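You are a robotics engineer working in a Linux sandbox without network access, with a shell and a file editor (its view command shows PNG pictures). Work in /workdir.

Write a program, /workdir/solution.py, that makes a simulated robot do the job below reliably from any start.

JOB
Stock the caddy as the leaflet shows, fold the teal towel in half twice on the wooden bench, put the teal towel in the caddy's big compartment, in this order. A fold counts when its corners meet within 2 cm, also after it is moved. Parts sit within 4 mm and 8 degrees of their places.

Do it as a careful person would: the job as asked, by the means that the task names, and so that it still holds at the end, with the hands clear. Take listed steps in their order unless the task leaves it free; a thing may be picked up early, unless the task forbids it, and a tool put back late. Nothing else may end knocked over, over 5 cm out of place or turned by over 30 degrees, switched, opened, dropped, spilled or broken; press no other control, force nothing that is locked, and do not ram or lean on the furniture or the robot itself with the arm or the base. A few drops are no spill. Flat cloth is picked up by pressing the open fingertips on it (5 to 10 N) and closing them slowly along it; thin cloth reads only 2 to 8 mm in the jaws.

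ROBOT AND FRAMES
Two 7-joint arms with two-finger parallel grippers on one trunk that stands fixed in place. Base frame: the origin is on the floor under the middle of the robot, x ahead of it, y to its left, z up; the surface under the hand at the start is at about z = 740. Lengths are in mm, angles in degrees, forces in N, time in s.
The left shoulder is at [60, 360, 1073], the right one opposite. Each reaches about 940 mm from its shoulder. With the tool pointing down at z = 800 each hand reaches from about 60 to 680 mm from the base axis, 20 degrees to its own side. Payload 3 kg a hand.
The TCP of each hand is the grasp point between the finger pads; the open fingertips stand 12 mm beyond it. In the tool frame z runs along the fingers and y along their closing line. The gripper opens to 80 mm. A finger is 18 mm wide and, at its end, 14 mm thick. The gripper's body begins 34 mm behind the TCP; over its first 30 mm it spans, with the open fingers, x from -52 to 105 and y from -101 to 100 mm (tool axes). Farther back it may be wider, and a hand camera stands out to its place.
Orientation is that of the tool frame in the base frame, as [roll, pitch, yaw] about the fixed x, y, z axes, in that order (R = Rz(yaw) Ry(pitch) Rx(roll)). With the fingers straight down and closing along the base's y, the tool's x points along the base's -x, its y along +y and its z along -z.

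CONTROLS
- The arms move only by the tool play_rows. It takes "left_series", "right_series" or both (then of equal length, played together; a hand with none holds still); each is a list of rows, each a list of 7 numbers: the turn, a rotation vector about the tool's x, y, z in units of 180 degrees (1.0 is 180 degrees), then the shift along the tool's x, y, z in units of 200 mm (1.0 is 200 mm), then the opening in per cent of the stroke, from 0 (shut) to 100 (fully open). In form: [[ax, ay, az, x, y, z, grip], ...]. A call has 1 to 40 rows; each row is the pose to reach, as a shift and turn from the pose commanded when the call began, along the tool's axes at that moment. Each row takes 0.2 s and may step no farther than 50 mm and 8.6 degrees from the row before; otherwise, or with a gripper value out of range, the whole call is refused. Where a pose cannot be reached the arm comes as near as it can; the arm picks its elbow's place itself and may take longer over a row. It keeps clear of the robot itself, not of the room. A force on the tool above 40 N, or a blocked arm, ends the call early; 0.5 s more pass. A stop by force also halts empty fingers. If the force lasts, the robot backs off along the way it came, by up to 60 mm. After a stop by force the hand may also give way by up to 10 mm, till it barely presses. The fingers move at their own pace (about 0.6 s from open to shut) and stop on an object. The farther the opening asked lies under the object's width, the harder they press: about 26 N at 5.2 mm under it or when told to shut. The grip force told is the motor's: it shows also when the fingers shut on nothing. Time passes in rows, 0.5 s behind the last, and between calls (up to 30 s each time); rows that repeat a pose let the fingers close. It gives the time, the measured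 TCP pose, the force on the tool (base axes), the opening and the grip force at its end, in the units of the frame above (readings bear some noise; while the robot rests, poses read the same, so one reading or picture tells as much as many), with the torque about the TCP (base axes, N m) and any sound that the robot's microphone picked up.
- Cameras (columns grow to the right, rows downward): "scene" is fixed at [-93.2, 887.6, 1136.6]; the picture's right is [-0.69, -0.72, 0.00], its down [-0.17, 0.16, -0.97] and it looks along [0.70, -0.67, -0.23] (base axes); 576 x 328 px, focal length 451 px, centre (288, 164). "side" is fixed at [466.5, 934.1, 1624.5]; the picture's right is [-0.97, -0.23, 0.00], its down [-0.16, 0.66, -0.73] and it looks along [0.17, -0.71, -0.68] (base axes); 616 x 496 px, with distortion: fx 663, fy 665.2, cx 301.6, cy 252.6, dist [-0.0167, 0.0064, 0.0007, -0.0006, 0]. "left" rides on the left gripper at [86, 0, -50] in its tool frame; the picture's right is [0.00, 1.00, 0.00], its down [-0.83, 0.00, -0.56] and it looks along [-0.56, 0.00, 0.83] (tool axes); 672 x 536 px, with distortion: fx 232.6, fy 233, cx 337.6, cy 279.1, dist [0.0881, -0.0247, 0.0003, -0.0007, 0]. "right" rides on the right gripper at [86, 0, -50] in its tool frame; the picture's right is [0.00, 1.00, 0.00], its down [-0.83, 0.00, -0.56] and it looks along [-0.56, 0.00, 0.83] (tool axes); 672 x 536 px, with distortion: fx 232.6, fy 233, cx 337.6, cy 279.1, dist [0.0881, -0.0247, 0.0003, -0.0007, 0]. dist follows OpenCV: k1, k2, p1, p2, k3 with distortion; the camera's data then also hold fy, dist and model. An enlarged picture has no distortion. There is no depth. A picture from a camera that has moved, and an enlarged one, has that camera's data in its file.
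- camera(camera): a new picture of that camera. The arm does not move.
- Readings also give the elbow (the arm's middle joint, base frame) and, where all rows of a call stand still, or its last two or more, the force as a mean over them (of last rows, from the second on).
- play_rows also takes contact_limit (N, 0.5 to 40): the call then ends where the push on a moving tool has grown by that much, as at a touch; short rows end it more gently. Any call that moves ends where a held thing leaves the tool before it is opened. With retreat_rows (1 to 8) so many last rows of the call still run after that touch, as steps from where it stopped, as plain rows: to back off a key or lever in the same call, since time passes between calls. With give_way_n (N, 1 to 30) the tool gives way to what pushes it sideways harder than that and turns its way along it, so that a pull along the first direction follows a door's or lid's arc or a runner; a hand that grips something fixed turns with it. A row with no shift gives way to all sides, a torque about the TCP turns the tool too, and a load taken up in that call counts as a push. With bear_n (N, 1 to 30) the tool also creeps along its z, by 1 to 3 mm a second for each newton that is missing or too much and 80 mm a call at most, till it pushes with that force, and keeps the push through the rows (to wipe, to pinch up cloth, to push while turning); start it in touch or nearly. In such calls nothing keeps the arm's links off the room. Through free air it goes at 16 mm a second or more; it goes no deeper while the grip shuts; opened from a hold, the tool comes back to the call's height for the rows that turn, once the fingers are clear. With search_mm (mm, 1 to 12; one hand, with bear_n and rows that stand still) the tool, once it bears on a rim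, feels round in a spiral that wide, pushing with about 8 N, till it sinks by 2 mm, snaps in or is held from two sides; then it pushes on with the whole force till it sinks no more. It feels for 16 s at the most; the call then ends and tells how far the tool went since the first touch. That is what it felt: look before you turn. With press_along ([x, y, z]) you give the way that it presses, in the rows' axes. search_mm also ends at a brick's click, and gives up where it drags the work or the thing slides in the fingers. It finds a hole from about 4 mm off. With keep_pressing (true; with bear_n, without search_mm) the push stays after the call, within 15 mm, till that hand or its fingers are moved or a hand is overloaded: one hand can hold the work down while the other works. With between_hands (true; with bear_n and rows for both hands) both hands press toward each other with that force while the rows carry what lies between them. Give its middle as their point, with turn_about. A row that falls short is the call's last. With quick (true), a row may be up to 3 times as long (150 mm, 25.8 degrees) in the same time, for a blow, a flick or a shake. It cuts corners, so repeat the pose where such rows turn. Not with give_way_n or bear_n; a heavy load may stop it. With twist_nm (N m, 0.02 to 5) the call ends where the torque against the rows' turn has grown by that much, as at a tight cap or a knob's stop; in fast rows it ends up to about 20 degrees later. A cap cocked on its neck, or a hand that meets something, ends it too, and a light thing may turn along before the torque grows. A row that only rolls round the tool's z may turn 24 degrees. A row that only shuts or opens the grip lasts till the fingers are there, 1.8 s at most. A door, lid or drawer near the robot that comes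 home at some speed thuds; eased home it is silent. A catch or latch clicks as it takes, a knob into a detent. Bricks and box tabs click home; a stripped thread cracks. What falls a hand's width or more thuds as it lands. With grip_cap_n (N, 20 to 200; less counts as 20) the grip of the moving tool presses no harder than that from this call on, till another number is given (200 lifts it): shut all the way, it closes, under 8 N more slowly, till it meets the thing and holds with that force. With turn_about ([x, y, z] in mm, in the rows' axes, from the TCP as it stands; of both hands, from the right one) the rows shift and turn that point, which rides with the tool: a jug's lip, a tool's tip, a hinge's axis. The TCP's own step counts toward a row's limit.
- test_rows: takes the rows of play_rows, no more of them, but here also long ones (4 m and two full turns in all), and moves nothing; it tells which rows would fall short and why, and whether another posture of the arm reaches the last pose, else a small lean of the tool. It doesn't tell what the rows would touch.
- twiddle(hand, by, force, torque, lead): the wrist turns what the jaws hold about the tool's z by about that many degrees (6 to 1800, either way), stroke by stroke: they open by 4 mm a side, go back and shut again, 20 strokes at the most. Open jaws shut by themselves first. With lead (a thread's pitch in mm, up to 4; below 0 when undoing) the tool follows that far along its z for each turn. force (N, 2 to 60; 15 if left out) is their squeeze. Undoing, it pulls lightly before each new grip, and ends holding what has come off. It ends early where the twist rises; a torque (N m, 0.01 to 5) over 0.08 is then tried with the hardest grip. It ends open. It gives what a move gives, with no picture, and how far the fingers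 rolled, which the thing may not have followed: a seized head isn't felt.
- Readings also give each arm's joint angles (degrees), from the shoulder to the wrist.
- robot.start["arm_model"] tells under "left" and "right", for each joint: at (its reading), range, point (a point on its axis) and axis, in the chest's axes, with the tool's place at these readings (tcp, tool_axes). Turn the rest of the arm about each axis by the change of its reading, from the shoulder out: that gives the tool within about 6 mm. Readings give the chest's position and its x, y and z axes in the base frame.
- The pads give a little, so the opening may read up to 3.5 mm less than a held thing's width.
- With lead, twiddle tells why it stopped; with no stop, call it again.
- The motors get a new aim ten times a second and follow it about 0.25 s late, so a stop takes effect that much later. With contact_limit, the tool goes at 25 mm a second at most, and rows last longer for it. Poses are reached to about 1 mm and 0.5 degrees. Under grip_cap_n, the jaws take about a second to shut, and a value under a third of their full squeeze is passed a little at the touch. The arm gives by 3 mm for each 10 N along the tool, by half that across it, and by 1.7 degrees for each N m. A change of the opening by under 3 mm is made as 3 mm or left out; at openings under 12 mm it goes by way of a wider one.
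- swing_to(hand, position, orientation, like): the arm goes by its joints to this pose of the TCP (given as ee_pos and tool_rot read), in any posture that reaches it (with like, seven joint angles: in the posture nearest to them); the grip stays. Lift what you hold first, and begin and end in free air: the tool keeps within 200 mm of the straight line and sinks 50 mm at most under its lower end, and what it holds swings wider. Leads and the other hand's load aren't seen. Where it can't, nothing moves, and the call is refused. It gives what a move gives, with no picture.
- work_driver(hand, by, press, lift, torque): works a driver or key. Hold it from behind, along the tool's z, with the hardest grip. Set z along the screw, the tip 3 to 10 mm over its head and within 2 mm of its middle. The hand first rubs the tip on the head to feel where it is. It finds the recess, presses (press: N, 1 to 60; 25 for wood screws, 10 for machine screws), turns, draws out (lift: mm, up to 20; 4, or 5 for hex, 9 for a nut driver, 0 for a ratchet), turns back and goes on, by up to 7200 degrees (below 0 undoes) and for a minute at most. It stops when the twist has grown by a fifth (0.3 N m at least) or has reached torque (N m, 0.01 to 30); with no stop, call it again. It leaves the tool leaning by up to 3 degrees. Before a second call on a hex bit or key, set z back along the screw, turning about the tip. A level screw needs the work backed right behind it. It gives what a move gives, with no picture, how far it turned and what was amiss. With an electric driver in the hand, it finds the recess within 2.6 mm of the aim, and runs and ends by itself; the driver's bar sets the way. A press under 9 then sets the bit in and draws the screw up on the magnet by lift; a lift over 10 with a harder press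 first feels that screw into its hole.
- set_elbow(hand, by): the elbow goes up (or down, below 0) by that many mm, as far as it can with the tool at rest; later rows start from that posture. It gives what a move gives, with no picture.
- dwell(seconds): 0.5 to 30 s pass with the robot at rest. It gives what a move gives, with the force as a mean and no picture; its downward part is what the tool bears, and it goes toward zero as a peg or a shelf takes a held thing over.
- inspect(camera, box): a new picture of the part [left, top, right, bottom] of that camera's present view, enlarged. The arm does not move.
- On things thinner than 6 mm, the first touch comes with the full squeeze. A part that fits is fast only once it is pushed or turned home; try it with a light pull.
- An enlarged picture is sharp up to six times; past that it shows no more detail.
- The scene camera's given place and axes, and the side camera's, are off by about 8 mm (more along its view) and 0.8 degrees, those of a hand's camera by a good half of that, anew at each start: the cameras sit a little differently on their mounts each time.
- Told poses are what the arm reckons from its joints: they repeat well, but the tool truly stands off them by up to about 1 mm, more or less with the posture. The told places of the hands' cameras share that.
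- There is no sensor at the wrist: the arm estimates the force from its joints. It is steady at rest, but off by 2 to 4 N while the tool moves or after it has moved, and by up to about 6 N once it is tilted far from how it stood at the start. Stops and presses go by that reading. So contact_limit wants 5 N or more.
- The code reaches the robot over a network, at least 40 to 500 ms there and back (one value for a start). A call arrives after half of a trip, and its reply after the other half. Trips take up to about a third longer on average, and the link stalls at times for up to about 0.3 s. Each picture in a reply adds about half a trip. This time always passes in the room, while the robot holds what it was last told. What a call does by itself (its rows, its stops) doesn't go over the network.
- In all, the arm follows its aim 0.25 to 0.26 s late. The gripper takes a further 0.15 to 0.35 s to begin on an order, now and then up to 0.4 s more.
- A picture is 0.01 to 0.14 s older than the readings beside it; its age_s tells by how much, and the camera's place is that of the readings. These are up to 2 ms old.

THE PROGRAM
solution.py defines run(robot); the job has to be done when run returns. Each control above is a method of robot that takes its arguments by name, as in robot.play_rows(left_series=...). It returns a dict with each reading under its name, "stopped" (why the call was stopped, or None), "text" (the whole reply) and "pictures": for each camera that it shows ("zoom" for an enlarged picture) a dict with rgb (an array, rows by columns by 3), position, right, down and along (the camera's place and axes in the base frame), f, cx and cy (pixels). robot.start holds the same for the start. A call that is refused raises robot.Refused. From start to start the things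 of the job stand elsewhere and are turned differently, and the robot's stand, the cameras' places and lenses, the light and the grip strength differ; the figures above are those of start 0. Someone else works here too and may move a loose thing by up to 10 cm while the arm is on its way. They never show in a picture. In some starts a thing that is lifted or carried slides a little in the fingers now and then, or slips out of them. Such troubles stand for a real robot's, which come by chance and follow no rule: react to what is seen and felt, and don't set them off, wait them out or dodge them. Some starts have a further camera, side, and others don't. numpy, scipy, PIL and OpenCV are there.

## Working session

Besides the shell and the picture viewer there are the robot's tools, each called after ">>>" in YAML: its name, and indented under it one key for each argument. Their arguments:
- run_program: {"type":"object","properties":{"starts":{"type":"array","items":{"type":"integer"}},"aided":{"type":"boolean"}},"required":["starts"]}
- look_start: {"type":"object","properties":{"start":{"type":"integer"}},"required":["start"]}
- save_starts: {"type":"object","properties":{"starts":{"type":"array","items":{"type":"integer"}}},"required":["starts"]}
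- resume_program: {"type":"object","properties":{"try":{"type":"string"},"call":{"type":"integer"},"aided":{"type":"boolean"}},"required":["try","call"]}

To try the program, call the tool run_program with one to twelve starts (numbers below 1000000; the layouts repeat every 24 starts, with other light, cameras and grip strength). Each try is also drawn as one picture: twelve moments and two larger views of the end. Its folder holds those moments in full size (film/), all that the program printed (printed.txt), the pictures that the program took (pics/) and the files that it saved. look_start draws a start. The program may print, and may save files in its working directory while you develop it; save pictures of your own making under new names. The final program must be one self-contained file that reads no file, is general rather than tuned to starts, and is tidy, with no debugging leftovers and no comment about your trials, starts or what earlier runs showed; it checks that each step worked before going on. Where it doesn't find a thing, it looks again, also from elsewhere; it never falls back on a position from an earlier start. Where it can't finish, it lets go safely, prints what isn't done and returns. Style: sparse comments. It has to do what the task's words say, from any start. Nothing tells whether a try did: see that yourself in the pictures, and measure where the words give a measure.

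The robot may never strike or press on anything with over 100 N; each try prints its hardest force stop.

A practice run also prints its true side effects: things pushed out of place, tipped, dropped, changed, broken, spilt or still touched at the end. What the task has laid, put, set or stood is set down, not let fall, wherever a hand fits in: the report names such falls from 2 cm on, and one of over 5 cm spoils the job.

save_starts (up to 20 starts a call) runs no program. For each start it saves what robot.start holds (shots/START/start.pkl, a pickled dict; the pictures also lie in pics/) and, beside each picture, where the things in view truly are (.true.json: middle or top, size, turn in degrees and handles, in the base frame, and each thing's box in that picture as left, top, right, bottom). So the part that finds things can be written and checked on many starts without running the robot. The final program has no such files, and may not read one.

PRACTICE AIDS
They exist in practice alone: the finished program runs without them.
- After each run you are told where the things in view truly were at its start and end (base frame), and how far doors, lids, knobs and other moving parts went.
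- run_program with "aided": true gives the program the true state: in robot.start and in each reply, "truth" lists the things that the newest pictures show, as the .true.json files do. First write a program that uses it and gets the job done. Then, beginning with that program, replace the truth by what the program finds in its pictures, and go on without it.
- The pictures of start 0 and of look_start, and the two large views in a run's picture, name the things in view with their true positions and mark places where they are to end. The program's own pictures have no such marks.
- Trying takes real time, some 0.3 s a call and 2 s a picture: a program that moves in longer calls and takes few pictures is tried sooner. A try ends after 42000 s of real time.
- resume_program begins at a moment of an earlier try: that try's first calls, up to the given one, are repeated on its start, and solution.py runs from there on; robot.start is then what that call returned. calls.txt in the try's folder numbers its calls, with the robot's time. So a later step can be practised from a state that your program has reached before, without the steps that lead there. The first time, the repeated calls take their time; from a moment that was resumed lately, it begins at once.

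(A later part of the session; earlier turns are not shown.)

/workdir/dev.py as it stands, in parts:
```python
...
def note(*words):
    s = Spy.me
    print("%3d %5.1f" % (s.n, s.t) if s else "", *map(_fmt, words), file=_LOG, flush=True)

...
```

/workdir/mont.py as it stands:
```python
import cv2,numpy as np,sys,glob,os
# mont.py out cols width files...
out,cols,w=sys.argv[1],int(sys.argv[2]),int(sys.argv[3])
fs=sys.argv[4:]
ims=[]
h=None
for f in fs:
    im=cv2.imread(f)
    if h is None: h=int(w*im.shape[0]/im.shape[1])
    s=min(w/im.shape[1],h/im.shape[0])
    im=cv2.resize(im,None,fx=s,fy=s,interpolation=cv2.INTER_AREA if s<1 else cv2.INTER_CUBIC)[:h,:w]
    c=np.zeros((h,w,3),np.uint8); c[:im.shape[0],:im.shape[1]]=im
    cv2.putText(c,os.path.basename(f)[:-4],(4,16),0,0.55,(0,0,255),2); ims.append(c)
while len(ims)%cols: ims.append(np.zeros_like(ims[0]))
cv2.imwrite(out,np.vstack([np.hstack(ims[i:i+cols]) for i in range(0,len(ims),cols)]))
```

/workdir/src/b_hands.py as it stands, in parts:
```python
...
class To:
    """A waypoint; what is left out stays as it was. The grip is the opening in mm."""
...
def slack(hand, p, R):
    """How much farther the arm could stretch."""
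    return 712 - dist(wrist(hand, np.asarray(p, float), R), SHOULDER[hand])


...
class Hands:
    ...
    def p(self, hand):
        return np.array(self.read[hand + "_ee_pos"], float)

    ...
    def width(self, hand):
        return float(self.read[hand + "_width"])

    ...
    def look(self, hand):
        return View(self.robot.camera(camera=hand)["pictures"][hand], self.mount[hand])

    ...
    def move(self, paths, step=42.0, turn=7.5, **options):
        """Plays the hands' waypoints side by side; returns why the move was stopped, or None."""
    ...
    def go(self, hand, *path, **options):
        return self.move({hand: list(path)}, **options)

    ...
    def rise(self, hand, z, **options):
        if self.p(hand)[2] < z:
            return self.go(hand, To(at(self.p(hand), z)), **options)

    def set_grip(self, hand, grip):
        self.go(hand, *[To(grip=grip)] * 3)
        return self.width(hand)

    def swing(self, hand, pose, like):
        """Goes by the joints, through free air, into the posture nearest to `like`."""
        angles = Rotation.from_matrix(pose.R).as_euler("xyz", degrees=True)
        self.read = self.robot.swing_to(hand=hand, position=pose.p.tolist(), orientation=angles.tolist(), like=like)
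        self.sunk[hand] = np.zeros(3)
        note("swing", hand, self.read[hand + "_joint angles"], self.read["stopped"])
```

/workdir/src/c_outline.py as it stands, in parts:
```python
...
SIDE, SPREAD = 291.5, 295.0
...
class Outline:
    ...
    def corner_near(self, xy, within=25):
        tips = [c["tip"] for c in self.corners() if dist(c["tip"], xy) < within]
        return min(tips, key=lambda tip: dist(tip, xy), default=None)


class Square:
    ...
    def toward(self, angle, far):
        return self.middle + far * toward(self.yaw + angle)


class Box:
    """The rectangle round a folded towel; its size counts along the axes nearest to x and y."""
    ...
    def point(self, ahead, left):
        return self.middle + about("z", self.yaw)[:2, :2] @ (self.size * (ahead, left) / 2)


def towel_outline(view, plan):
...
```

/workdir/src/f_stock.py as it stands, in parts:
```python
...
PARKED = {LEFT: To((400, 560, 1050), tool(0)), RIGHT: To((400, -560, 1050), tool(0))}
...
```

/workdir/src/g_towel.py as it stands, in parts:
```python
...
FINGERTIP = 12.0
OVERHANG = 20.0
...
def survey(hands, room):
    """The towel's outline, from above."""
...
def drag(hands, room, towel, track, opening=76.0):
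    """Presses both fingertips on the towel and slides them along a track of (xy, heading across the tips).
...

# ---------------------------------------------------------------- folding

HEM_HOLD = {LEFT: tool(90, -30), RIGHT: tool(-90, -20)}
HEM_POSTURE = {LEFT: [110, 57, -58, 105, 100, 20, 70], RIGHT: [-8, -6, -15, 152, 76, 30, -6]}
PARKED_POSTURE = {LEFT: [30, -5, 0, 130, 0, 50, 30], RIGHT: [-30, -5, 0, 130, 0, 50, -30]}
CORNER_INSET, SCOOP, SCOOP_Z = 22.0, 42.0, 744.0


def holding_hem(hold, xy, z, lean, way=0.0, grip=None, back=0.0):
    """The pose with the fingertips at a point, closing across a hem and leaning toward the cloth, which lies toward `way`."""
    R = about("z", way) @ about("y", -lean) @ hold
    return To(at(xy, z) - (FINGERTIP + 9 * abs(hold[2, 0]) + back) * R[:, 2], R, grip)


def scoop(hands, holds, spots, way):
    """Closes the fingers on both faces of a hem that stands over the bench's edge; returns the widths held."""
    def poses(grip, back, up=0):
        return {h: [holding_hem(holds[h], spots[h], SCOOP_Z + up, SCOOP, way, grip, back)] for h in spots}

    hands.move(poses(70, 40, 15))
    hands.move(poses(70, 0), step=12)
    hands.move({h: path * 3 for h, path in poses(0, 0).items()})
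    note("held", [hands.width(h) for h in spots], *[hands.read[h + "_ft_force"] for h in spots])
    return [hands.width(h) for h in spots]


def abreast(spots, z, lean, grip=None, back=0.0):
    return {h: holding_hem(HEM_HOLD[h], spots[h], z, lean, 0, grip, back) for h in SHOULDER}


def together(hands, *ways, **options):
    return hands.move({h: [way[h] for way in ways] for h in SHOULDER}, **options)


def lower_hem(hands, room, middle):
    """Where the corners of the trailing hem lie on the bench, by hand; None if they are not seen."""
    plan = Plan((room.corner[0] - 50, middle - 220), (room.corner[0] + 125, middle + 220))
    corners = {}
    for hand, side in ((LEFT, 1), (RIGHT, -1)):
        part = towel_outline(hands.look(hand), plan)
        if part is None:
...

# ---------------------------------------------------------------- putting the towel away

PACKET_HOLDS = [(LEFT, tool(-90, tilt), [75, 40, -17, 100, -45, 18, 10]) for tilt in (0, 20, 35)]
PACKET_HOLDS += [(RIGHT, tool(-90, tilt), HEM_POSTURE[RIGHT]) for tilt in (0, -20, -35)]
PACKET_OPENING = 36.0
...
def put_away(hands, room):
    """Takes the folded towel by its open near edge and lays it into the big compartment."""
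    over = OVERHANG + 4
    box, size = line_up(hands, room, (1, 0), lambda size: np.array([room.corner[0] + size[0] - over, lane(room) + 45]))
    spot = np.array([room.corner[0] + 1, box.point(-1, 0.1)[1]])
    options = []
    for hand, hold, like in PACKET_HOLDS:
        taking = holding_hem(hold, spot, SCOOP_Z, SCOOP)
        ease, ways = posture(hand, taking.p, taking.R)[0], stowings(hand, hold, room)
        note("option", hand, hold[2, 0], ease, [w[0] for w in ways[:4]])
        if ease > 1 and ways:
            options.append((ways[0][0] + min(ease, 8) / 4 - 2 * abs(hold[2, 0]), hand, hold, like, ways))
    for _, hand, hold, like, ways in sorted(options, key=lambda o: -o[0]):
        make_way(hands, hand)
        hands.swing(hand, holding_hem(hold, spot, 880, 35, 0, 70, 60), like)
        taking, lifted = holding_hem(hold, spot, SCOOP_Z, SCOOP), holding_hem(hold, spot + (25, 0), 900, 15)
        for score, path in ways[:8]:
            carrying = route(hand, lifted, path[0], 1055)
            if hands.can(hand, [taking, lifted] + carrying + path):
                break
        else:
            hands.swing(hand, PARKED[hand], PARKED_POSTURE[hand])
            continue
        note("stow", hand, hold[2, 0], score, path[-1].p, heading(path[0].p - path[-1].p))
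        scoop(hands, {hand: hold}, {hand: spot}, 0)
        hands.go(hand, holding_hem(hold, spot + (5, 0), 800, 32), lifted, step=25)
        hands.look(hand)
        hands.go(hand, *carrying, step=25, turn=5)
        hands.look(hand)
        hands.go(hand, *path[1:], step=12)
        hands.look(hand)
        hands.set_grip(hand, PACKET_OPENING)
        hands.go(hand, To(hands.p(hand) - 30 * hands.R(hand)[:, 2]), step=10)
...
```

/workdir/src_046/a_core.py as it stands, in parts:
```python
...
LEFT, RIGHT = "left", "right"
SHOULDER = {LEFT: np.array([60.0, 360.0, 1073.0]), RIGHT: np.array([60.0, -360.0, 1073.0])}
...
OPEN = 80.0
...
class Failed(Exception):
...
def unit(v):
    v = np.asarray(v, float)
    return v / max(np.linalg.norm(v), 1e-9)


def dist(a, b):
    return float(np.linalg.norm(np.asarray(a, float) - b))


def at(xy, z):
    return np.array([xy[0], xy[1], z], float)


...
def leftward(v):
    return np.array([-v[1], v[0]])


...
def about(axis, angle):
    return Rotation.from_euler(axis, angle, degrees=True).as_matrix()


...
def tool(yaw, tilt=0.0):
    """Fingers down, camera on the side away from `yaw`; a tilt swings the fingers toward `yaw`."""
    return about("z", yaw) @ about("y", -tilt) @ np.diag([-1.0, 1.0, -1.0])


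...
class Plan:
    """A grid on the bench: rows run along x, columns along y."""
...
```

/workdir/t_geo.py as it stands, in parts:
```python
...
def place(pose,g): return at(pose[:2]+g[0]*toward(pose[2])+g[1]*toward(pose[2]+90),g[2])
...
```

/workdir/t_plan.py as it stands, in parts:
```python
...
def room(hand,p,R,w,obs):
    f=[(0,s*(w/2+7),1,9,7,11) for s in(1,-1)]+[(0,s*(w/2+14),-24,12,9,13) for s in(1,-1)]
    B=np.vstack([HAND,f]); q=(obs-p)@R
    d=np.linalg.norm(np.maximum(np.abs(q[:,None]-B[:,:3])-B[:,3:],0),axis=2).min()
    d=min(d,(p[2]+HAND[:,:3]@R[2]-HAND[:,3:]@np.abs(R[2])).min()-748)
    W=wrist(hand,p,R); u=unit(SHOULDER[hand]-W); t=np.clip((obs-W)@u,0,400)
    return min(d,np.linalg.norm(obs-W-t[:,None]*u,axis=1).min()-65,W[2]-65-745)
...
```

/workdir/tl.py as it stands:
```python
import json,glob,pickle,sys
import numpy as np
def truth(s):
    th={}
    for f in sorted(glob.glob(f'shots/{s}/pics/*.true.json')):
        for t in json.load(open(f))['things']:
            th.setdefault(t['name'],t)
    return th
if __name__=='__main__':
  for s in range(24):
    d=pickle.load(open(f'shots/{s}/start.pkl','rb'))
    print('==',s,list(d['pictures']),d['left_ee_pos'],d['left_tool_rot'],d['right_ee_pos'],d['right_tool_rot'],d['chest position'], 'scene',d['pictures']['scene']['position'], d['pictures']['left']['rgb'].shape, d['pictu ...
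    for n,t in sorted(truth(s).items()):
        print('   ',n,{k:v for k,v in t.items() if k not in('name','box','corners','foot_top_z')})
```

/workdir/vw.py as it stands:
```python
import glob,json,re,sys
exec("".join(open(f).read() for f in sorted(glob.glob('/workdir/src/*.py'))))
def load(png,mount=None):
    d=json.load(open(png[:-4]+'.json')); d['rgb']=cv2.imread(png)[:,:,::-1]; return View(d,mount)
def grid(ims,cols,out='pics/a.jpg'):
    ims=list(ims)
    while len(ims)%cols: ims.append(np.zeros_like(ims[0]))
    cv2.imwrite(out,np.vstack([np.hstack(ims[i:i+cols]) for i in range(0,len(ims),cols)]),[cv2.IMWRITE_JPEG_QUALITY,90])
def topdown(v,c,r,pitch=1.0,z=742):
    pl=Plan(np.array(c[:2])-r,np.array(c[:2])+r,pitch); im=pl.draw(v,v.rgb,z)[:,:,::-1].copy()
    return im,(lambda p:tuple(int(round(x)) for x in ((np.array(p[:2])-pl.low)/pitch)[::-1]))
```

```bash
cd /workdir && ls runs/049_start15/pics/*.png | xargs -n1 basename | tr '\n' ' '; echo; ls runs/049_start12/pics/*.png | xargs -n1 basename | tr '\n' ' '
```

```text
000_left.png 000_right.png 000_scene.png 000_side.png 003_right.png 010_right.png 016_right.png 022_right.png 027_right.png 033_right.png 038_right.png 044_right.png 049_right.png 059_right.png 061_right.png 064_right.png 066_left.png 067_right.png 070_left.png 078_right.png 084_right.png 088_right.png 097_right.png 103_right.png 109_right.png 113_right.png 143_left.png 146_left.png 148_left.png 154_left.png 
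000_left.png 000_right.png 000_scene.png 000_side.png 003_right.png 010_right.png 016_right.png 022_right.png 027_right.png 033_right.png 038_right.png 047_right.png 049_right.png 051_right.png 054_left.png 055_right.png 057_left.png 065_right.png 071_right.png 076_right.png 085_right.png 091_right.png 096_right.png 101_right.png 111_left.png 115_left.png 117_left.png 123_left.png 
```

```bash
cd /workdir && P=runs/049_start15/pics; python3 mont.py pics/a.jpg 3 600 $P/059_right.png $P/067_right.png $P/070_left.png $P/078_right.png $P/097_right.png $P/103_right.png $P/146_left.png $P/148_left.png $P/154_left.png
```

```text
(no output)
```

View /workdir/pics/a.jpg

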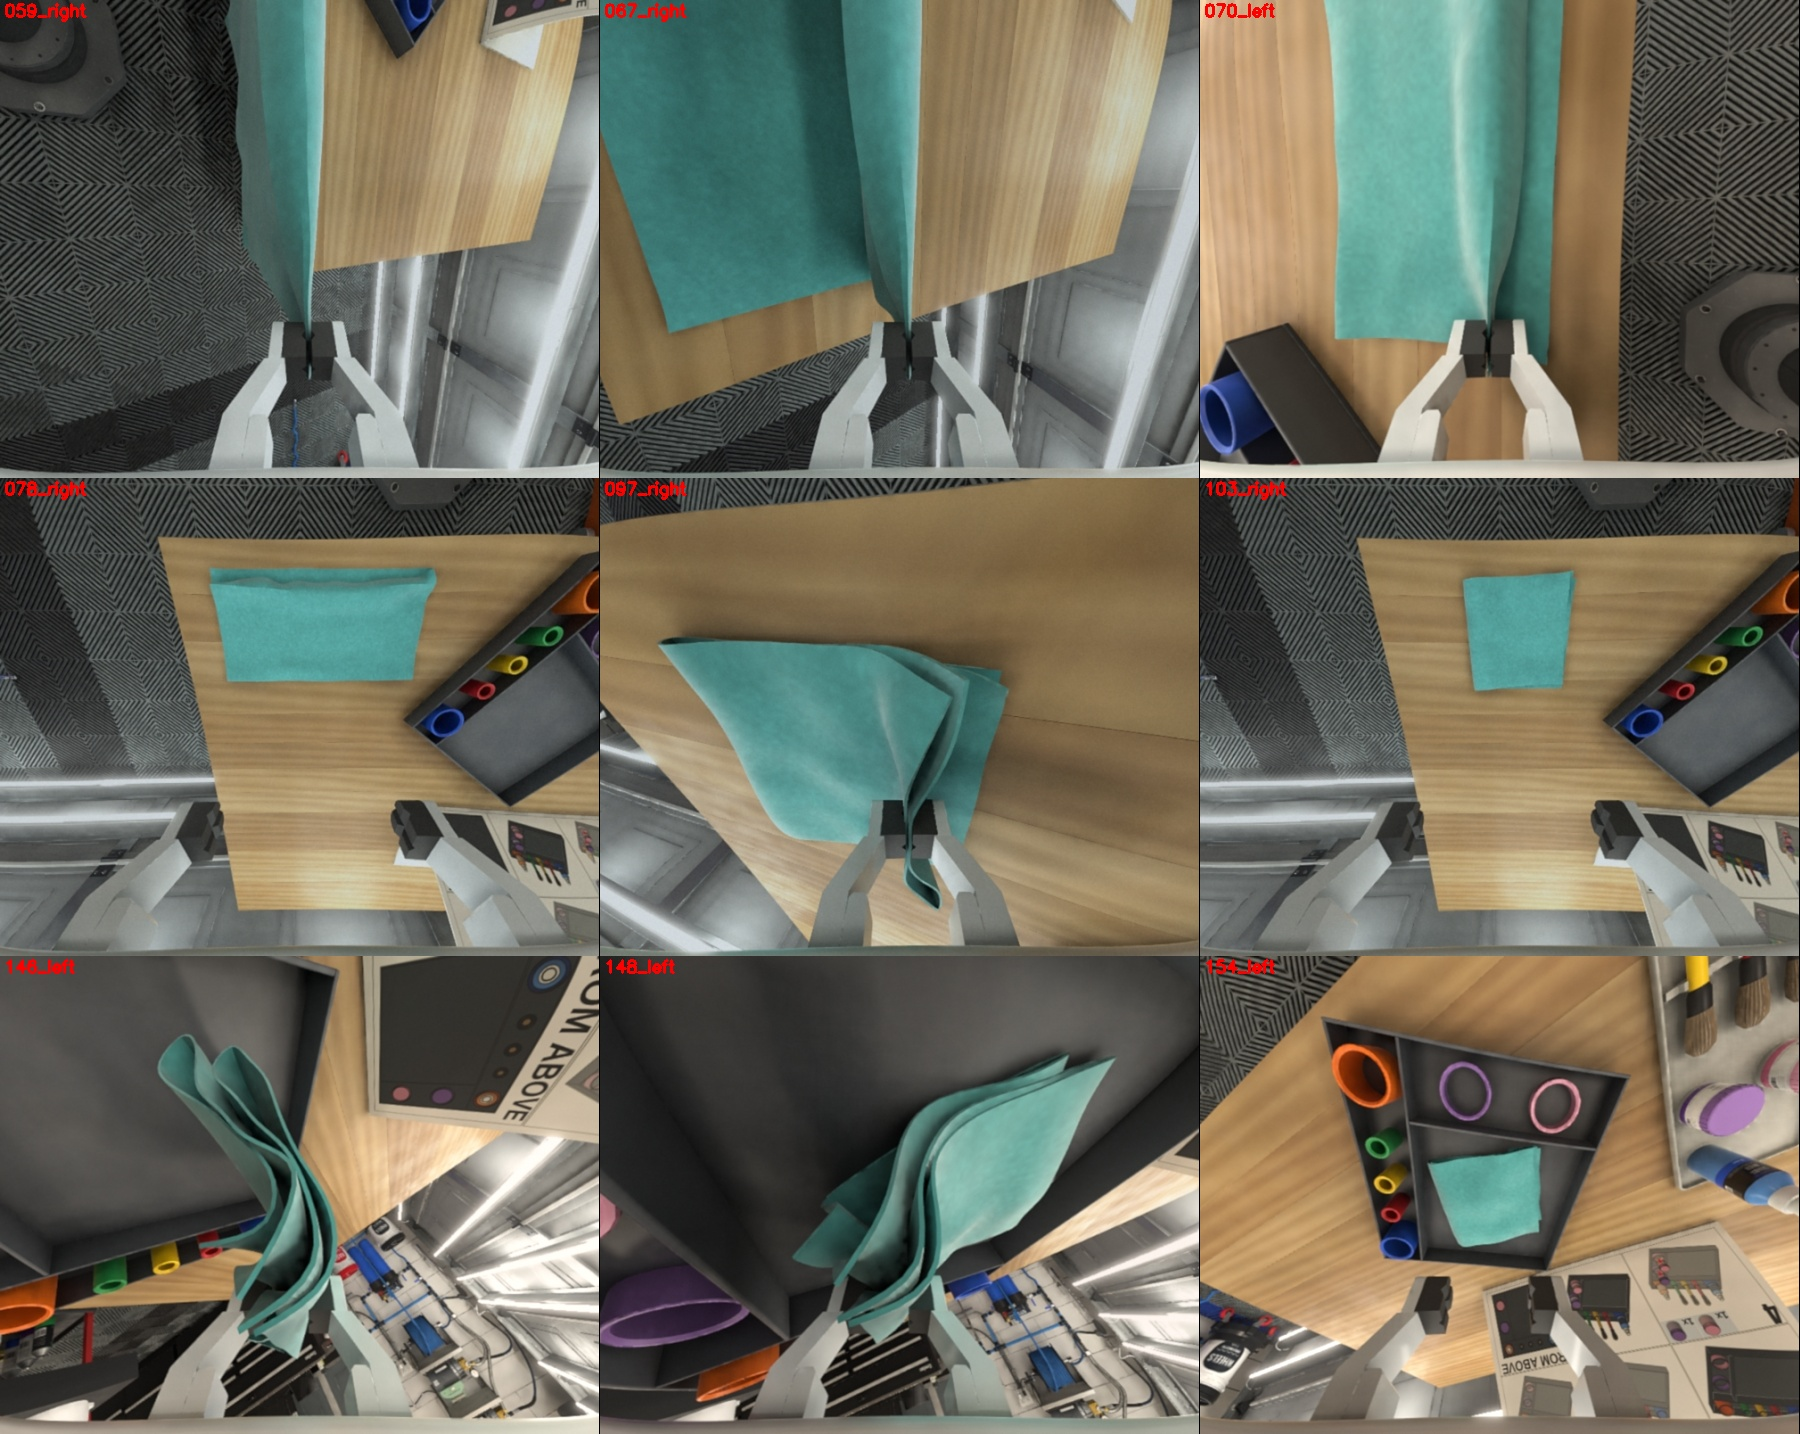

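```bash
cd /workdir
cat src/f_stock.py
```

```text
# ---------------------------------------------------------------- stocking

LEAFLET_STEPS = (("red", "yellow", "green"), ("blue", "orange"), ("purple", "pink"))
PARKED = {LEFT: To((400, 560, 1050), tool(0)), RIGHT: To((400, -560, 1050), tool(0))}
OVER_ALL_Z = 912.0
OTHER = {LEFT: RIGHT, RIGHT: LEFT}


def tilts_for(part):
    if part.upright:
        return 0, 15, -15, 30, -30, 42, -42, 52, -52
    return (62,) if part.kind is BRUSH else (62, -62)


def in_tool(colour, tilt):
    """A part as it lies in the jaws, where this tilt of the hand stands it upright."""
    axis = tool(0, tilt)[2]
    return Part(colour, -KINDS[colour].held_at * axis, axis)


def placings(hand, room, part, foot):
    """Poses from which to let go of a part (told in the tool's axes) at its place, the best first."""
    cloud, found = room.cloud(part.colour), []
    tilt = np.degrees(np.arctan2(-part.axis[0], -part.axis[2]))
    for early in (0, 5, 10):
        poses = poses_at(hand, foot + early * UP, tilt, part.kind.opening, cloud, part.foot)
        found += [(score - early / 4 - abs(tilt) / 40, pose) for score, pose in poses]
        if poses and poses[0][0] > AMPLE - 4:
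            break
    return sorted(found, key=lambda f: -f[0])


def graspings(hand, room, part, tilt):
    p = part.point(part.kind.held_at)
    if part.upright:
        return poses_at(hand, p, tilt, part.kind.opening, room.cloud(part.colour))
    R = tool(heading(part.axis), tilt - 90) if tilt > 0 else tool(heading(-part.axis), tilt + 90)
    return [(AMPLE, To(p + 4.5 * UP, R))] * int(slack(hand, p, R) > 0)


def stocking_order(caddy):
    """The leaflet's steps; within a step, the farthest socket first."""
    return [c for step in LEAFLET_STEPS for c in sorted(step, key=lambda c: -dist(caddy.socket(c), SHOULDER[LEFT]))]


def outlook(room, caddy):
    """The merit of the hardest placing if the caddy stood there."""
    trial, worst = Room(room.corner, room.caddy), AMPLE
    trial.caddy, trial.parts = caddy, room.parts
    for colour in stocking_order(caddy):
        best, foot = -9.0, trial.seated(colour).foot
        hands = (LEFT,) if KINDS[colour] is BRUSH else (LEFT, RIGHT)
        for hand, tilt in [(h, t) for h in hands for t in tilts_for(room.parts[colour])]:
            if best < min(worst, 6):
                best = max([best] + [score for score, _ in placings(hand, trial, in_tool(colour, tilt), foot)[:1]])
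        worst = min(worst, best)
        trial.stocked.append(colour)
    return worst


def leeway(pose):
    return [To(pose.p - 8 * UP), To(pose.p + backing(pose.R)), To(pose.p + 60 * UP)]


def transfer(hands, room, hand, part, foot, failed, to_beat=-9):
    """The merit and the grasp of the best way to a place that the arm can go, or None."""
    options = []
    for tilt in tilts_for(part):
        places = placings(hand, room, in_tool(part.colour, tilt), foot)
        grasps = graspings(hand, room, part, tilt) if places else []
        cost = abs(tilt) / 15 + 4 * sum(abs(tilt - t) < 8 for t in failed)
        options += [(min(g + 2, p, 10) + (g + p) / 20 - cost, min(g + 2, p), grasp, place)
                    for g, grasp in grasps[:6:2] for p, place in places[:14] if min(g + 2, p) > to_beat]
    if options:
        make_way(hands, hand)
    height, refused = OVER_ALL_Z + part.kind.held_at, []
    for _, score, grasp, place in sorted(options, key=lambda o: -o[0]):
        if len(refused) > 25:
            break
        if grasp in refused or place in refused:
            continue
        there = route(hand, hands.now(hand), grasp, height)
        if not hands.can(hand, there):
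            refused.append(grasp)
        elif not hands.can(hand, there + route(hand, grasp, place, height) + leeway(place)):
            refused.append(place)
        else:
            note("transfer", hand, part.colour, score, "refused", len(refused), "grasp", yaw_and_tilt(hand, grasp.p, grasp.R), "place", yaw_and_tilt(hand, place.p, place.R), place.p[2] - foot[2] - part.kind.held_at)
            return score, grasp
    return None


def make_way(hands, hand):
    other = OTHER[hand]
    if dist(hands.p(other), PARKED[other].p) > 30:
        hands.travel(other, PARKED[other], 1020)


def find_caddy(hands, hand, near):
    for far, turn, tilt in ((330, 0, -15), (400, 30, 0), (400, -30, 0)):
        hands.travel(hand, viewpoint(hand, at(near, WALL_Z), far, turn, tilt, 1020), 1020)
        view = hands.look(hand)
        caddy = spot_caddy(view)
        if caddy is not None:
            caddy, clarity = caddy.fitted(view)
            if clarity > 1.5:
                return caddy
    raise Failed("the caddy is not to be seen")


def find_parts(hands, room, wanted):
    """Looks over the bench till these parts are found, and notes all loose ones on the way."""
    make_way(hands, LEFT)
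    missing = set(wanted)
    for offset, turn in (((70, 310), 0), ((90, 420), -30), ((40, 250), 40), ((0, 20), 0), ((-90, 170), -40), ((0, -230), 0)):
        hands.travel(LEFT, viewpoint(LEFT, at(room.caddy.xy + offset, 760), 350, turn, -15, 1000), 1000)
        hands.set_grip(LEFT, OPEN)
        view = hands.look(LEFT)
        for colour in set(KINDS) - set(room.stocked):
            part = spot_part(view, colour, room.caddy, room.plan)
            if part is not None:
                room.parts[colour] = part
                missing.discard(colour)
        if not missing:
            return
    raise Failed("not found: " + ", ".join(f"the {c} {KINDS[c].name}" for c in missing))


def pick(hands, hand, part, grasp):
    """Closes the fingers on a part; returns it as held, or None."""
    kind = part.kind
    hands.travel(hand, To(grasp.p + 80 * UP, grasp.R, kind.opening), OVER_ALL_Z + kind.held_at)
    view = hands.look(hand)
    seen, clarity = part.settled(view, 2.0)
    if kind is BRUSH:
        lower = Part(part.colour, part.foot + (part.foot - view.eye) * 0.06, part.axis)
        lower, sure = lower.settled(view, 2.0)
        note("lower", lower.foot, sure * 10)
        if sure > clarity + 0.15:
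            seen, clarity = lower, sure
    note("before grasp", seen.foot, seen.foot - part.foot, "clarity", clarity * 10, "like", seen.likeness(view) * 10)
    if clarity < 1.35 or seen.likeness(view) < (0.25 if clarity > 1.7 else 0.4):
        return None
    p = grasp.p + seen.point(kind.held_at) - part.point(kind.held_at)
    R = grasp.R if part.upright else about("z", heading(seen.axis) - heading(part.axis)) @ grasp.R
    hands.go(hand, To(p + 32 * UP, R), step=25)
    path = [To(p)] if part.upright else [To(p + 6 * UP), *[To(grip=kind.width + 1)] * 3, To(p)]
    hands.go(hand, *path, step=10, contact_limit=8)
    if hands.p(hand)[2] < p[2] + 7 and abs(hands.set_grip(hand, 0) - kind.width + 1) < 4:
        note("holds", hands.width(hand), hands.p(hand) - p)
        return Held(seen, hands.look(hand), hands.now(hand), hands.width(hand))
    note("MISSED", hands.width(hand), hands.p(hand) - p)
    let_go(hands, hand, kind)
    return None


def let_go(hands, hand, kind):
    hands.set_grip(hand, kind.opening)
    now = hands.now(hand)
    hands.go(hand, To(now.p + backing(now.R) * (now.R[2, 0] < 0)), step=12)
    hands.go(hand, To(hands.p(hand) + 70 * UP), step=20)


def holding(hands, hand, kind):
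    return hands.width(hand) > min(kind.width, 16) - 5


def hover(hands, room, hand, part, foot, height, shunned):
    """Brings the held part upright to a height over its place; returns how early it is to be let go, or None."""
    now = hands.now(hand)
    near = dist(part.foot[:2], foot[:2]) < 45
    options = [(score - near * turn_between(now.R, pose.R) / 9, pose)
               for score, pose in placings(hand, room, part.carried(now, TOOL), foot)
               if all(turn_between(pose.R, R) > 12 for R in shunned)]
    for _, place in sorted(options, key=lambda o: -o[0])[:12]:
        lowered = part.carried(now, place).foot[2] - foot[2]
        end = To(place.p + (height - lowered) * UP, place.R)
        short = near and turn_between(now.R, place.R) < 25
        path = [end] if short else route(hand, now, end, OVER_ALL_Z + part.kind.held_at)
        if hands.can(hand, path + leeway(place)):
            note("hover", yaw_and_tilt(hand, place.p, place.R), "early", lowered, "merit", _)
            return None if hands.go(hand, *path, step=15 if short else 36) else lowered
    return None


def lower(hands, hand, part, mouth, depth):
    """Lowers the held part's foot through a mouth; returns how deep it got and whether it met anything."""
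    p = hands.p(hand) + mouth - part.foot
    hands.go(hand, To(p + 10 * UP), step=10)
    met = hands.go(hand, To(p - depth * UP), step=5, contact_limit=7)
    note("sunk", p[2] - hands.p(hand)[2], "of", depth, hands.read[hand + "_ft_force"], hands.read[hand + "_joint angles"])
    return p[2] - hands.p(hand)[2], met


def put_in(hands, room, hand, held):
    """Lowers the held part into its socket; tells whether it is in."""
    colour, kind = held.part.colour, held.part.kind
    depth = SOCKETS[colour][2] - FLOOR_Z
    part, early, shunned, nudges = held.part.carried(TOOL, hands.now(hand)), None, [], [0, 0, 3, -3]
    for _ in range(8):
        if early is None:
            early = hover(hands, room, hand, part, room.seated(colour).foot, depth + 28, shunned)
        if early is None or not nudges or not holding(hands, hand, kind):
            return False
        view, now = hands.look(hand), hands.now(hand)
        part = held.follow(view)
        caddy = room.caddy.fitted(view)[0]
        mouth, sure = caddy.aim(view, colour, room.stocked)
        note("caddy", caddy.xy - room.caddy.xy, caddy.yaw - room.caddy.yaw, "aim", mouth - caddy.socket(colour), sure * 10, "miss", mouth - part.foot)
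        if sure < 1.6:
            room.caddy, early = find_caddy(hands, hand, room.caddy.xy), None
            part = part.carried(now, hands.now(hand))
            continue
        room.caddy = caddy
        if part.axis[2] < np.cos(np.radians(3)):
            early = hover(hands, room, hand, part, room.seated(colour).foot, depth + 28, shunned)
            part = part.carried(now, hands.now(hand))
            if early is None:
                return False
        mouth = at(mouth + nudges.pop(0) * np.cross(hands.R(hand)[:, 1], UP), FLOOR_Z + depth)
        sunk, met = lower(hands, hand, part, mouth, depth - early - 1)
        if sunk > max(depth - 19, 5.5) and holding(hands, hand, kind):
            part = held.follow(hands.look(hand), sunk)
            note("verify", part.point(sunk) - mouth)
            if dist(part.point(sunk)[:2], mouth[:2]) < 9:
                return True
        now = hands.now(hand)
        part = held.part.carried(TOOL, now)
        hands.go(hand, To(now.p + (sunk + 28) * UP), step=10)
        if not met and sunk < depth - early - 4:
            shunned.append(now.R)
            part, early = part.carried(now, hands.now(hand)), None
    return False


def put_down(hands, room, hand, held, foot):
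    """Stands the held part on a level place; tells whether it got there."""
    part = held.part.carried(TOOL, hands.now(hand))
    for height in (45, 25):
        if hover(hands, room, hand, part, foot, height, []) is None or not holding(hands, hand, part.kind):
            return False
        now = hands.now(hand)
        part = held.follow(hands.look(hand))
        if part.axis[2] > np.cos(np.radians(4)):
            break
    lower(hands, hand, part.carried(now, hands.now(hand)), foot, 4)
    return True


def in_place(view, room, colour):
    seated = room.seated(colour)
    seen, clarity = seated.settled(view, 1.0)
    note("in place?", colour, seen.foot - seated.foot, clarity * 10, seen.likeness(view) * 10)
    return seen.likeness(view) > 0.25 and dist(seen.foot, seated.foot) < (9 if seen.kind is BRUSH else 4)


def relay_spot(room):
    """The place in the big compartment that both hands reach most easily."""
    spots = [room.caddy.point(u, v, FLOOR_Z) for u in (-80, -35, 10) for v in (-75, -28, 15)]
    return min(spots, key=lambda p: max(dist(p, shoulder) for shoulder in SHOULDER.values()))


def choose_move(hands, room, part, failed):
    """Which hand takes the part where: (hand, grasp, a place on the way or None for the socket)."""
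    foot = room.seated(part.colour).foot
    left = transfer(hands, room, LEFT, part, foot, failed)
    to_beat = -2 if left is None else left[0] + 2
    if to_beat < 4 and part.upright:
        right = transfer(hands, room, RIGHT, part, foot, failed, to_beat)
        if right is not None:
            return RIGHT, right[1], None
        spot = relay_spot(room)
        if transfer(hands, room, RIGHT, Part(part.colour, spot), foot, failed, to_beat) is not None:
            relay = transfer(hands, room, LEFT, part, spot, failed)
            if relay is not None:
                return LEFT, relay[1], spot
    if left is None:
        raise Failed(f"no way to bring the {part.colour} {part.kind.name} to its socket")
    return LEFT, left[1], None


def put_back(hands, hand, kind, grasp):
    if not hands.go(hand, *route(hand, hands.now(hand), To(grasp.p + 25 * UP, grasp.R), OVER_ALL_Z + kind.held_at), step=30):
        hands.go(hand, To(grasp.p + 4 * UP * (kind is BRUSH)), step=5, contact_limit=6)
        let_go(hands, hand, kind)
    elif holding(hands, hand, kind):
        raise Failed(f"the {kind.name} can't be put back")


def seat(hands, room, colour):
    failed = []
    for _ in range(6):
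        part = room.parts[colour]
        hand, grasp, stop = choose_move(hands, room, part, failed)
        make_way(hands, hand)
        held = pick(hands, hand, part, grasp)
        grasp = hands.now(hand)
        if held is not None and stop is not None and put_down(hands, room, hand, held, stop):
            let_go(hands, hand, part.kind)
            room.parts[colour] = Part(colour, stop)
            continue
        if held is not None and stop is None and put_in(hands, room, hand, held):
            let_go(hands, hand, part.kind)
            hands.travel(hand, viewpoint(hand, room.caddy.socket(colour), 270, 0, -15), OVER_ALL_Z + 60)
            view = hands.look(hand)
            room.caddy = room.caddy.fitted(view)[0]
            if in_place(view, room, colour):
                room.stocked.append(colour)
                return note("STOCKED", colour, hands.read[hand + "_joint angles"])
        elif held is not None and holding(hands, hand, part.kind):
            failed.append(yaw_and_tilt(hand, grasp.p, grasp.R)[1])
            put_back(hands, hand, part.kind, grasp)
        make_way(hands, LEFT)
        room.caddy = find_caddy(hands, LEFT, room.caddy.xy)
        find_parts(hands, room, [colour])
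    raise Failed(f"the {colour} {KINDS[colour].name} is not in its socket")


def draw_caddy_near(hands, room):
    """Pulls the caddy a little toward the robot by its wall, where its far sockets are out of reach."""
    caddy = room.caddy
    outlooks = {pull: outlook(room, Caddy(caddy.xy - (pull, 0), caddy.yaw)) for pull in (0, 20, 36)}
    pull = min(p for p, score in outlooks.items() if score > min(max(outlooks.values()) - 1, 3))
    note("outlooks", list(outlooks.values()), "pull", pull)
    if not pull:
        return
    holds = [(caddy.point(-143.7, v, 766), 90) for v in (-80, -28, 25)] + [(caddy.point(u, -133.6, 766), 0) for u in (-90, -35, 20)]
    holds += [(caddy.point(73.6, -28, 766), 90)]
    poses = [To(p, tool(caddy.yaw + way + flip, tilt), 18) for p, way in holds for flip in (0, 180) for tilt in (0, 15, -15, -30, -42)]
    cloud = room.cloud()
    for pose in sorted(poses, key=lambda w: -merit(LEFT, w.p, w.R, 18, cloud) - 2 * -w.R[2, 2])[:8]:
        end = To(pose.p - (pull, 0, 0))
        if merit(LEFT, pose.p, pose.R, 18, cloud) > 0 and hands.can(LEFT, route(LEFT, hands.now(LEFT), pose, CLEAR_Z) + [end]):
            hands.travel(LEFT, To(pose.p + 60 * UP, pose.R, 18))
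            seen, clarity = caddy.fitted(hands.look(LEFT))
            if clarity > 1.5 and dist(seen.xy, caddy.xy) < 4 and not hands.go(LEFT, pose, step=10, contact_limit=8):
                hands.set_grip(LEFT, 0)
                hands.go(LEFT, end, To(), step=6)
                hands.set_grip(LEFT, 18)
            hands.go(LEFT, To(hands.p(LEFT) + 60 * UP), step=15)
            break
    room.caddy = find_caddy(hands, LEFT, caddy.xy)


def stock_caddy(hands, room):
    find_parts(hands, room, KINDS)
    draw_caddy_near(hands, room)
    for colour in stocking_order(room.caddy):
        seat(hands, room, colour)


def get_bearings(hands):
    """Finds the bench and the caddy, and trues both hand cameras on the caddy's sockets."""
    hands.move({RIGHT: [To((560, -380, 1080), tool(0, -10), OPEN)], LEFT: [To((600, 170, 1090), tool(0), OPEN)]})
    bench_view = hands.look(RIGHT)
    caddy = spot_caddy(hands.look(LEFT)) or find_caddy(hands, LEFT, (740, 50))
    for hand in (RIGHT, LEFT):
        make_way(hands, hand)
        for _ in range(3):
            views = []
            for turn, tilt, far in ((-55, -10, 280), (0, -15, 260), (55, -10, 280), (0, 15, 400)):
                hands.travel(hand, viewpoint(hand, caddy.point(15, 25, WALL_Z), far, turn, tilt))
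                views.append(hands.look(hand))
            hands.mount[hand], seen, miss = find_mount(views, caddy)
            note("mount", hands.mount[hand], miss * 100)
            if miss < 0.6:
                caddy = seen
                break
            hands.mount[hand] = np.zeros(6)
            caddy = find_caddy(hands, hand, caddy.xy)
        else:
            raise Failed("the caddy's sockets are not clearly seen")
    bench_view.remount(hands.mount[RIGHT])
    return Room(bench_corner(bench_view), caddy)
```

```bash
cd /workdir && cat t_st.py off.py | head -70; python3 - <<'E'
import re
s=open('src/g_towel.py').read()
i=s.index("# ---------------------------------------------------------------- folding")
head=s[:i]
tail='''# ---------------------------------------------------------------- folding

HEM_HOLD = {LEFT: tool(90, -30), RIGHT: tool(-90, -20)}
HEM_POSTURE = {LEFT: [110, 57, -58, 105, 100, 20, 70], RIGHT: [-8, -6, -15, 152, 76, 30, -6]}
PARKED_POSTURE = {LEFT: [-20, 0, 0, 130, 0, 60, -20], RIGHT: [20, 0, 0, 130, 0, 60, 20]}
CORNER_INSET, LEAN, HEM_Z = 22.0, 42.0, 744.0
# how far the lower fingertip stands off the bench's edge, its height, and the opening
SCOOP = ((32, 707, 80), (6, 707, 80), (6, 716, 80), (6, 724, 72), (5, 731, 62), (5, 736, 52), (4, 739, 42),
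         (3, 741, 32), (2, 742, 22), (1, 743, 12), *[(0, HEM_Z, 0)] * 4)


class Mishap(Exception):
    """The towel is not as it should be, but may be set right."""


def holding_hem(hold, xy, z, lean=LEAN, way=0.0, grip=0.0, back=0.0):
    """The pose with the lower fingertip at a point, closing across a hem and leaning toward the cloth, which lies toward `way`."""
    R = about("z", way) @ about("y", -lean) @ hold
    middle = at(xy, z) + grip / 2 * R[:, 1] * np.sign(R[2, 1])
    return To(middle - (FINGERTIP + 9 * abs(hold[2, 0]) + back) * R[:, 2], R, grip)


def before_hem(hold, spot, way=0.0):
    return holding_hem(hold, spot - 60 * toward(way), 870, 35, way, OPEN, 20)


def scoop(hands, holds, spots, way, thickest):
    """Brings a finger up under a hem that stands over the bench's edge and closes on both its faces."""
    def poses(*steps):
        return {h: [holding_hem(holds[h], spots[h] - off * toward(way), z, LEAN, way, grip) for off, z, grip in steps] for h in spots}

    stop = hands.move(poses((50, 740, OPEN))) or hands.move(poses(*SCOOP), step=14)
    note("held", [hands.width(h) for h in spots], *[hands.read[h + "_ft_force"] for h in spots])
    if stop or not all(0.8 < hands.width(h) < thickest for h in spots):
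        hands.move(poses((2, 742, 20), (5, 738, 40), (12, 730, 60), (30, 730, 70), (55, 745, OPEN)), step=10)
        hands.move({h: [before_hem(holds[h], spots[h], way)] for h in spots})
        raise Mishap("the hem was missed")


def abreast(spots, z, lean=LEAN, grip=0.0, back=0.0):
    return {h: holding_hem(HEM_HOLD[h], spots[h], z, lean, 0, grip, back) for h in SHOULDER}


def together(hands, *ways, **options):
    return hands.move({h: [way[h] for way in ways] for h in SHOULDER}, **options)


def lower_hem(hands, room, middle):
    """Where the corners of the trailing hem lie on the bench, by hand; None if they are not seen."""
    plan = Plan((room.corner[0] - 50, middle - 220), (room.corner[0] + 125, middle + 220))
    corners = {}
    for hand, side in ((LEFT, 1), (RIGHT, -1)):
        part = towel_outline(hands.look(hand), plan)
        if part is None:
            return None
        guess = part.points[(part.points @ (-1, side)).argmax()]
        corner = part.corner_near(guess, 15)
        corners[hand] = guess if corner is None else corner
    note("hem", [c - room.corner for c in corners.values()])
    return corners if abs(dist(*corners.values()) - SIDE) < 16 else None


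def fold_once(hands, room, corners):
    """Takes the near hem by both corners, trails the towel onto the bench and lays the hem back on the other."""
    edge = room.corner[0]
    spots = {h: np.array([edge + 1, corners[h][1] - side * (CORNER_INSET + 1.5)]) for h, side in ((LEFT, 1), (RIGHT, -1))}
    depth = {h: spots[h][0] - corners[h][0] for h in SHOULDER}
    middle, half = (spots[LEFT][1] + spots[RIGHT][1]) / 2, SIDE / 2 - CORNER_INSET

    def both(x, z, lean):
        way = abreast({LEFT: (edge + x, middle + half), RIGHT: (edge + x, middle - half)}, z, lean)
        return way if slack(LEFT, way[LEFT].p, way[LEFT].R) > 5 else both(x - 3, z, lean)

    for hand in (RIGHT, LEFT):
        hands.swing(hand, before_hem(HEM_HOLD[hand], spots[hand]), HEM_POSTURE[hand])
    scoop(hands, HEM_HOLD, spots, 0, 7)
    together(hands, both(0, 790, 36), both(0, 900, 28), both(0, 1025, 22), both(-35, 1025, 22), both(-35, 1002, 22), step=30)
    hands.look(RIGHT)
    together(hands, both(50, 1000, 28), both(168, 880, 42), both(145, 850, 30), step=20)
    note(hands.read["left_joint angles"], hands.read["right_joint angles"])
    hem = lower_hem(hands, room, middle)
    if hem is None:
        hem = {LEFT: np.array([edge + 30, middle + SIDE / 2]), RIGHT: np.array([edge + 30, middle - SIDE / 2])}
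    along = unit(hem[LEFT] - hem[RIGHT])
    inward = -leftward(along)
    ends = {h: (hem[LEFT] + hem[RIGHT]) / 2 + side * half * along + (depth[h] - 3) * inward for h, side in ((LEFT, 1), (RIGHT, -1))}
    note("ends", *[e - room.corner for e in ends.values()])

    def short_of(far, z, lean=LEAN, grip=0.0):
        return abreast({h: ends[h] + far * inward for h in ends}, z, lean, grip)

    together(hands, short_of(55, 815, 34), short_of(16, 780, 40), short_of(0, 757), step=15)
    note(hands.read["left_joint angles"], hands.read["right_joint angles"], hands.read["left_ft_force"], hands.read["right_ft_force"])
    hands.look(LEFT)
    together(hands, *[short_of(0, z, LEAN, grip) for z, grip in ((759, 14), (761, 24), (760, 34), (758, 34))])
    together(hands, short_of(-30, 760, LEAN, 34), short_of(-45, 790, LEAN, 34), short_of(-70, 900, 30, 34), step=14)
    hands.go(LEFT, To(hands.p(LEFT) + (-40, 60, 90)))
    hands.swing(LEFT, PARKED[LEFT], PARKED_POSTURE[LEFT])


def line_up(hands, room, anchor, place):
    """Slides the folded towel square to the bench, with a point of its box at a place; returns the box."""
    size = None
    for _ in range(4):
        towel = survey(hands, room)
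        box = Box(towel)
        size = box.size if size is None else size
        way = place(size) - box.point(*anchor)
        note("box", box.middle - room.corner, box.yaw, box.size, box.filled * 100, "way", way)
        if box.filled < 0.88:
            raise Failed("the fold is not neat")
        if abs(box.yaw) < 2.5 and abs(way @ anchor) < 4 and dist(way, 0) < 15:
            return box, size
        spot = box.point(*anchor) - about("z", box.yaw)[:2, :2] @ (size * anchor / 2)
        angle = box.yaw + 90 * (size[0] > size[1] + 50)
        drag(hands, room, towel, [(spot, angle), (place(size) - size * anchor / 2 + unit(way), angle - box.yaw)])
    raise Failed("the folded towel does not slide into place")


def fold_again(hands, room):
    """Lets the strip's right end stand over the bench's edge and carries it over to the left end."""
    hold, over = tool(-90), OVERHANG + 2
    box, size = line_up(hands, room, (0, 1), lambda size: room.corner + (115, size[1] - over))
    left_end = box.point(-0.12, 1)
    start = np.array([box.point(-0.12, -1)[0], room.corner[1] + 1])
    depth = start[1] - (left_end[1] - size[1])
    end = left_end - (depth + 7) * toward(box.yaw + 90)
    hands.go(RIGHT, before_hem(hold, start, 90))
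    scoop(hands, {RIGHT: hold}, {RIGHT: start}, 90, 18)

    def arc_at(share, z, lean):
        return holding_hem(hold, start + (end - start) * share, z, lean, 90)

    hands.go(RIGHT, arc_at(0.03, 775, 38), arc_at(0.2, 830, 25), arc_at(0.5, 855, 0), arc_at(0.72, 835, -15), step=20)
    hands.go(RIGHT, arc_at(0.92, 790, -18), arc_at(1, 757, -18), step=15)
    hands.look(RIGHT)
    hands.set_grip(RIGHT, 56)
    hands.go(RIGHT, To(hands.p(RIGHT) + (0, 10, 50)), step=15)
    hands.rise(RIGHT, 950)


'''
j=s.index("# ---------------------------------------------------------------- putting the towel away")
rest=s[j:]
rest=rest.replace("for tilt in (0, 20, 35)]\nPACKET_HOLDS +=","for tilt in (0, 15)]\nPACKET_HOLDS +=")
rest=rest.replace("holding_hem(hold, spot, SCOOP_Z, SCOOP)","holding_hem(hold, spot, HEM_Z)").replace("holding_hem(hold, spot, 880, 35, 0, 70, 60)","before_hem(hold, spot)")
rest=rest.replace("scoop(hands, {hand: hold}, {hand: spot}, 0)","scoop(hands, {hand: hold}, {hand: spot}, 0, 25)").replace("over = OVERHANG + 4","over = OVERHANG + 2")
open('src/g_towel.py','w').write(head+tail+rest)
E
```

```text
exec(open('/workdir/off.py').read())
import time
for s in range(24):
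    T=truth(s); b=T['wooden bench']['top']; c0=np.array([b[0]-410,b[1]-620]); room=Room(c0,Caddy(T['grey caddy']['centre'],T['grey caddy']['yaw'])); room.stocked=list(KINDS)
    spot=np.array([c0[0]+1,lane(room)+50]); o=''; t=time.time()
    for hand,hold,like in PACKET_HOLDS:
        tk=holding_hem(hold,spot,SCOOP_Z,SCOOP); w=stowings(hand,hold,room)
        o+=' %s%2d:%s'%(hand[0],posture(hand,tk.p,tk.R)[0],'%.0f@%d'%(w[0][0],w[0][1][-1].p[2]) if w else '-')
    print(s,'lane %d'%(lane(room)-c0[1]),o,'%.0fs'%(time.time()-t))
exec(open('/workdir/vw.py').read())
from tl import truth
import pickle,os
np.set_printoptions(precision=2,suppress=True,linewidth=170)
def cal(run,hand='left'):
    f=f'runs/{run}/cal_{hand}.pkl'
    if not os.path.exists(f):
        s=int(run.split('start')[1])%24; T=truth(s); c=Caddy(T['grey caddy']['centre'],T['grey caddy']['yaw'])
        fs=sorted(glob.glob(f'runs/{run}/pics/*_{hand}.png'))[2:6]
        m,c,miss=find_mount([load(x) for x in fs],c); pickle.dump((m,c.xy,c.yaw),open(f,'wb'))
    m,xy,yaw=pickle.load(open(f,'rb')); return m,Caddy(xy,yaw)
def tcp(v):
    A=np.array([[0,1,0],[-0.83,0,-0.56],[-0.56,0,0.83]],float).T; A=Rotation.from_matrix(A).as_matrix()
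    R=v.told_axes@A.T; return To(v.told_at-R@CAMERA_AT,R)
def edge_off(v,p,n,span=2.5):
    t=np.arange(-span,span+.01,.05); prof=v.sample(cv2.GaussianBlur(v.rgb.astype(np.float32),(0,0),.6),(p+t[:,None]*n)[None])[0]
    g=ndimage.gaussian_filter1d(np.linalg.norm(np.gradient(prof,axis=0),axis=1),5); return t[g.argmax()]
def zoom(v,c,r,lines=(),size=500):
    Z=size/(2*r); M=np.array([[Z,0,-(c[0]-r)*Z],[0,Z,-(c[1]-r)*Z]]); im=cv2.warpAffine(v.rgb[:,:,::-1].copy(),M,(size,size),flags=cv2.INTER_CUBIC)
    for l in lines:
        for q in (v.project(l)-c+r)*Z:
            if np.abs(q).max()<5000: cv2.circle(im,tuple(np.round(q*8).astype(int)),9,(255,0,255),-1,cv2.LINE_AA,3)
    return im
```

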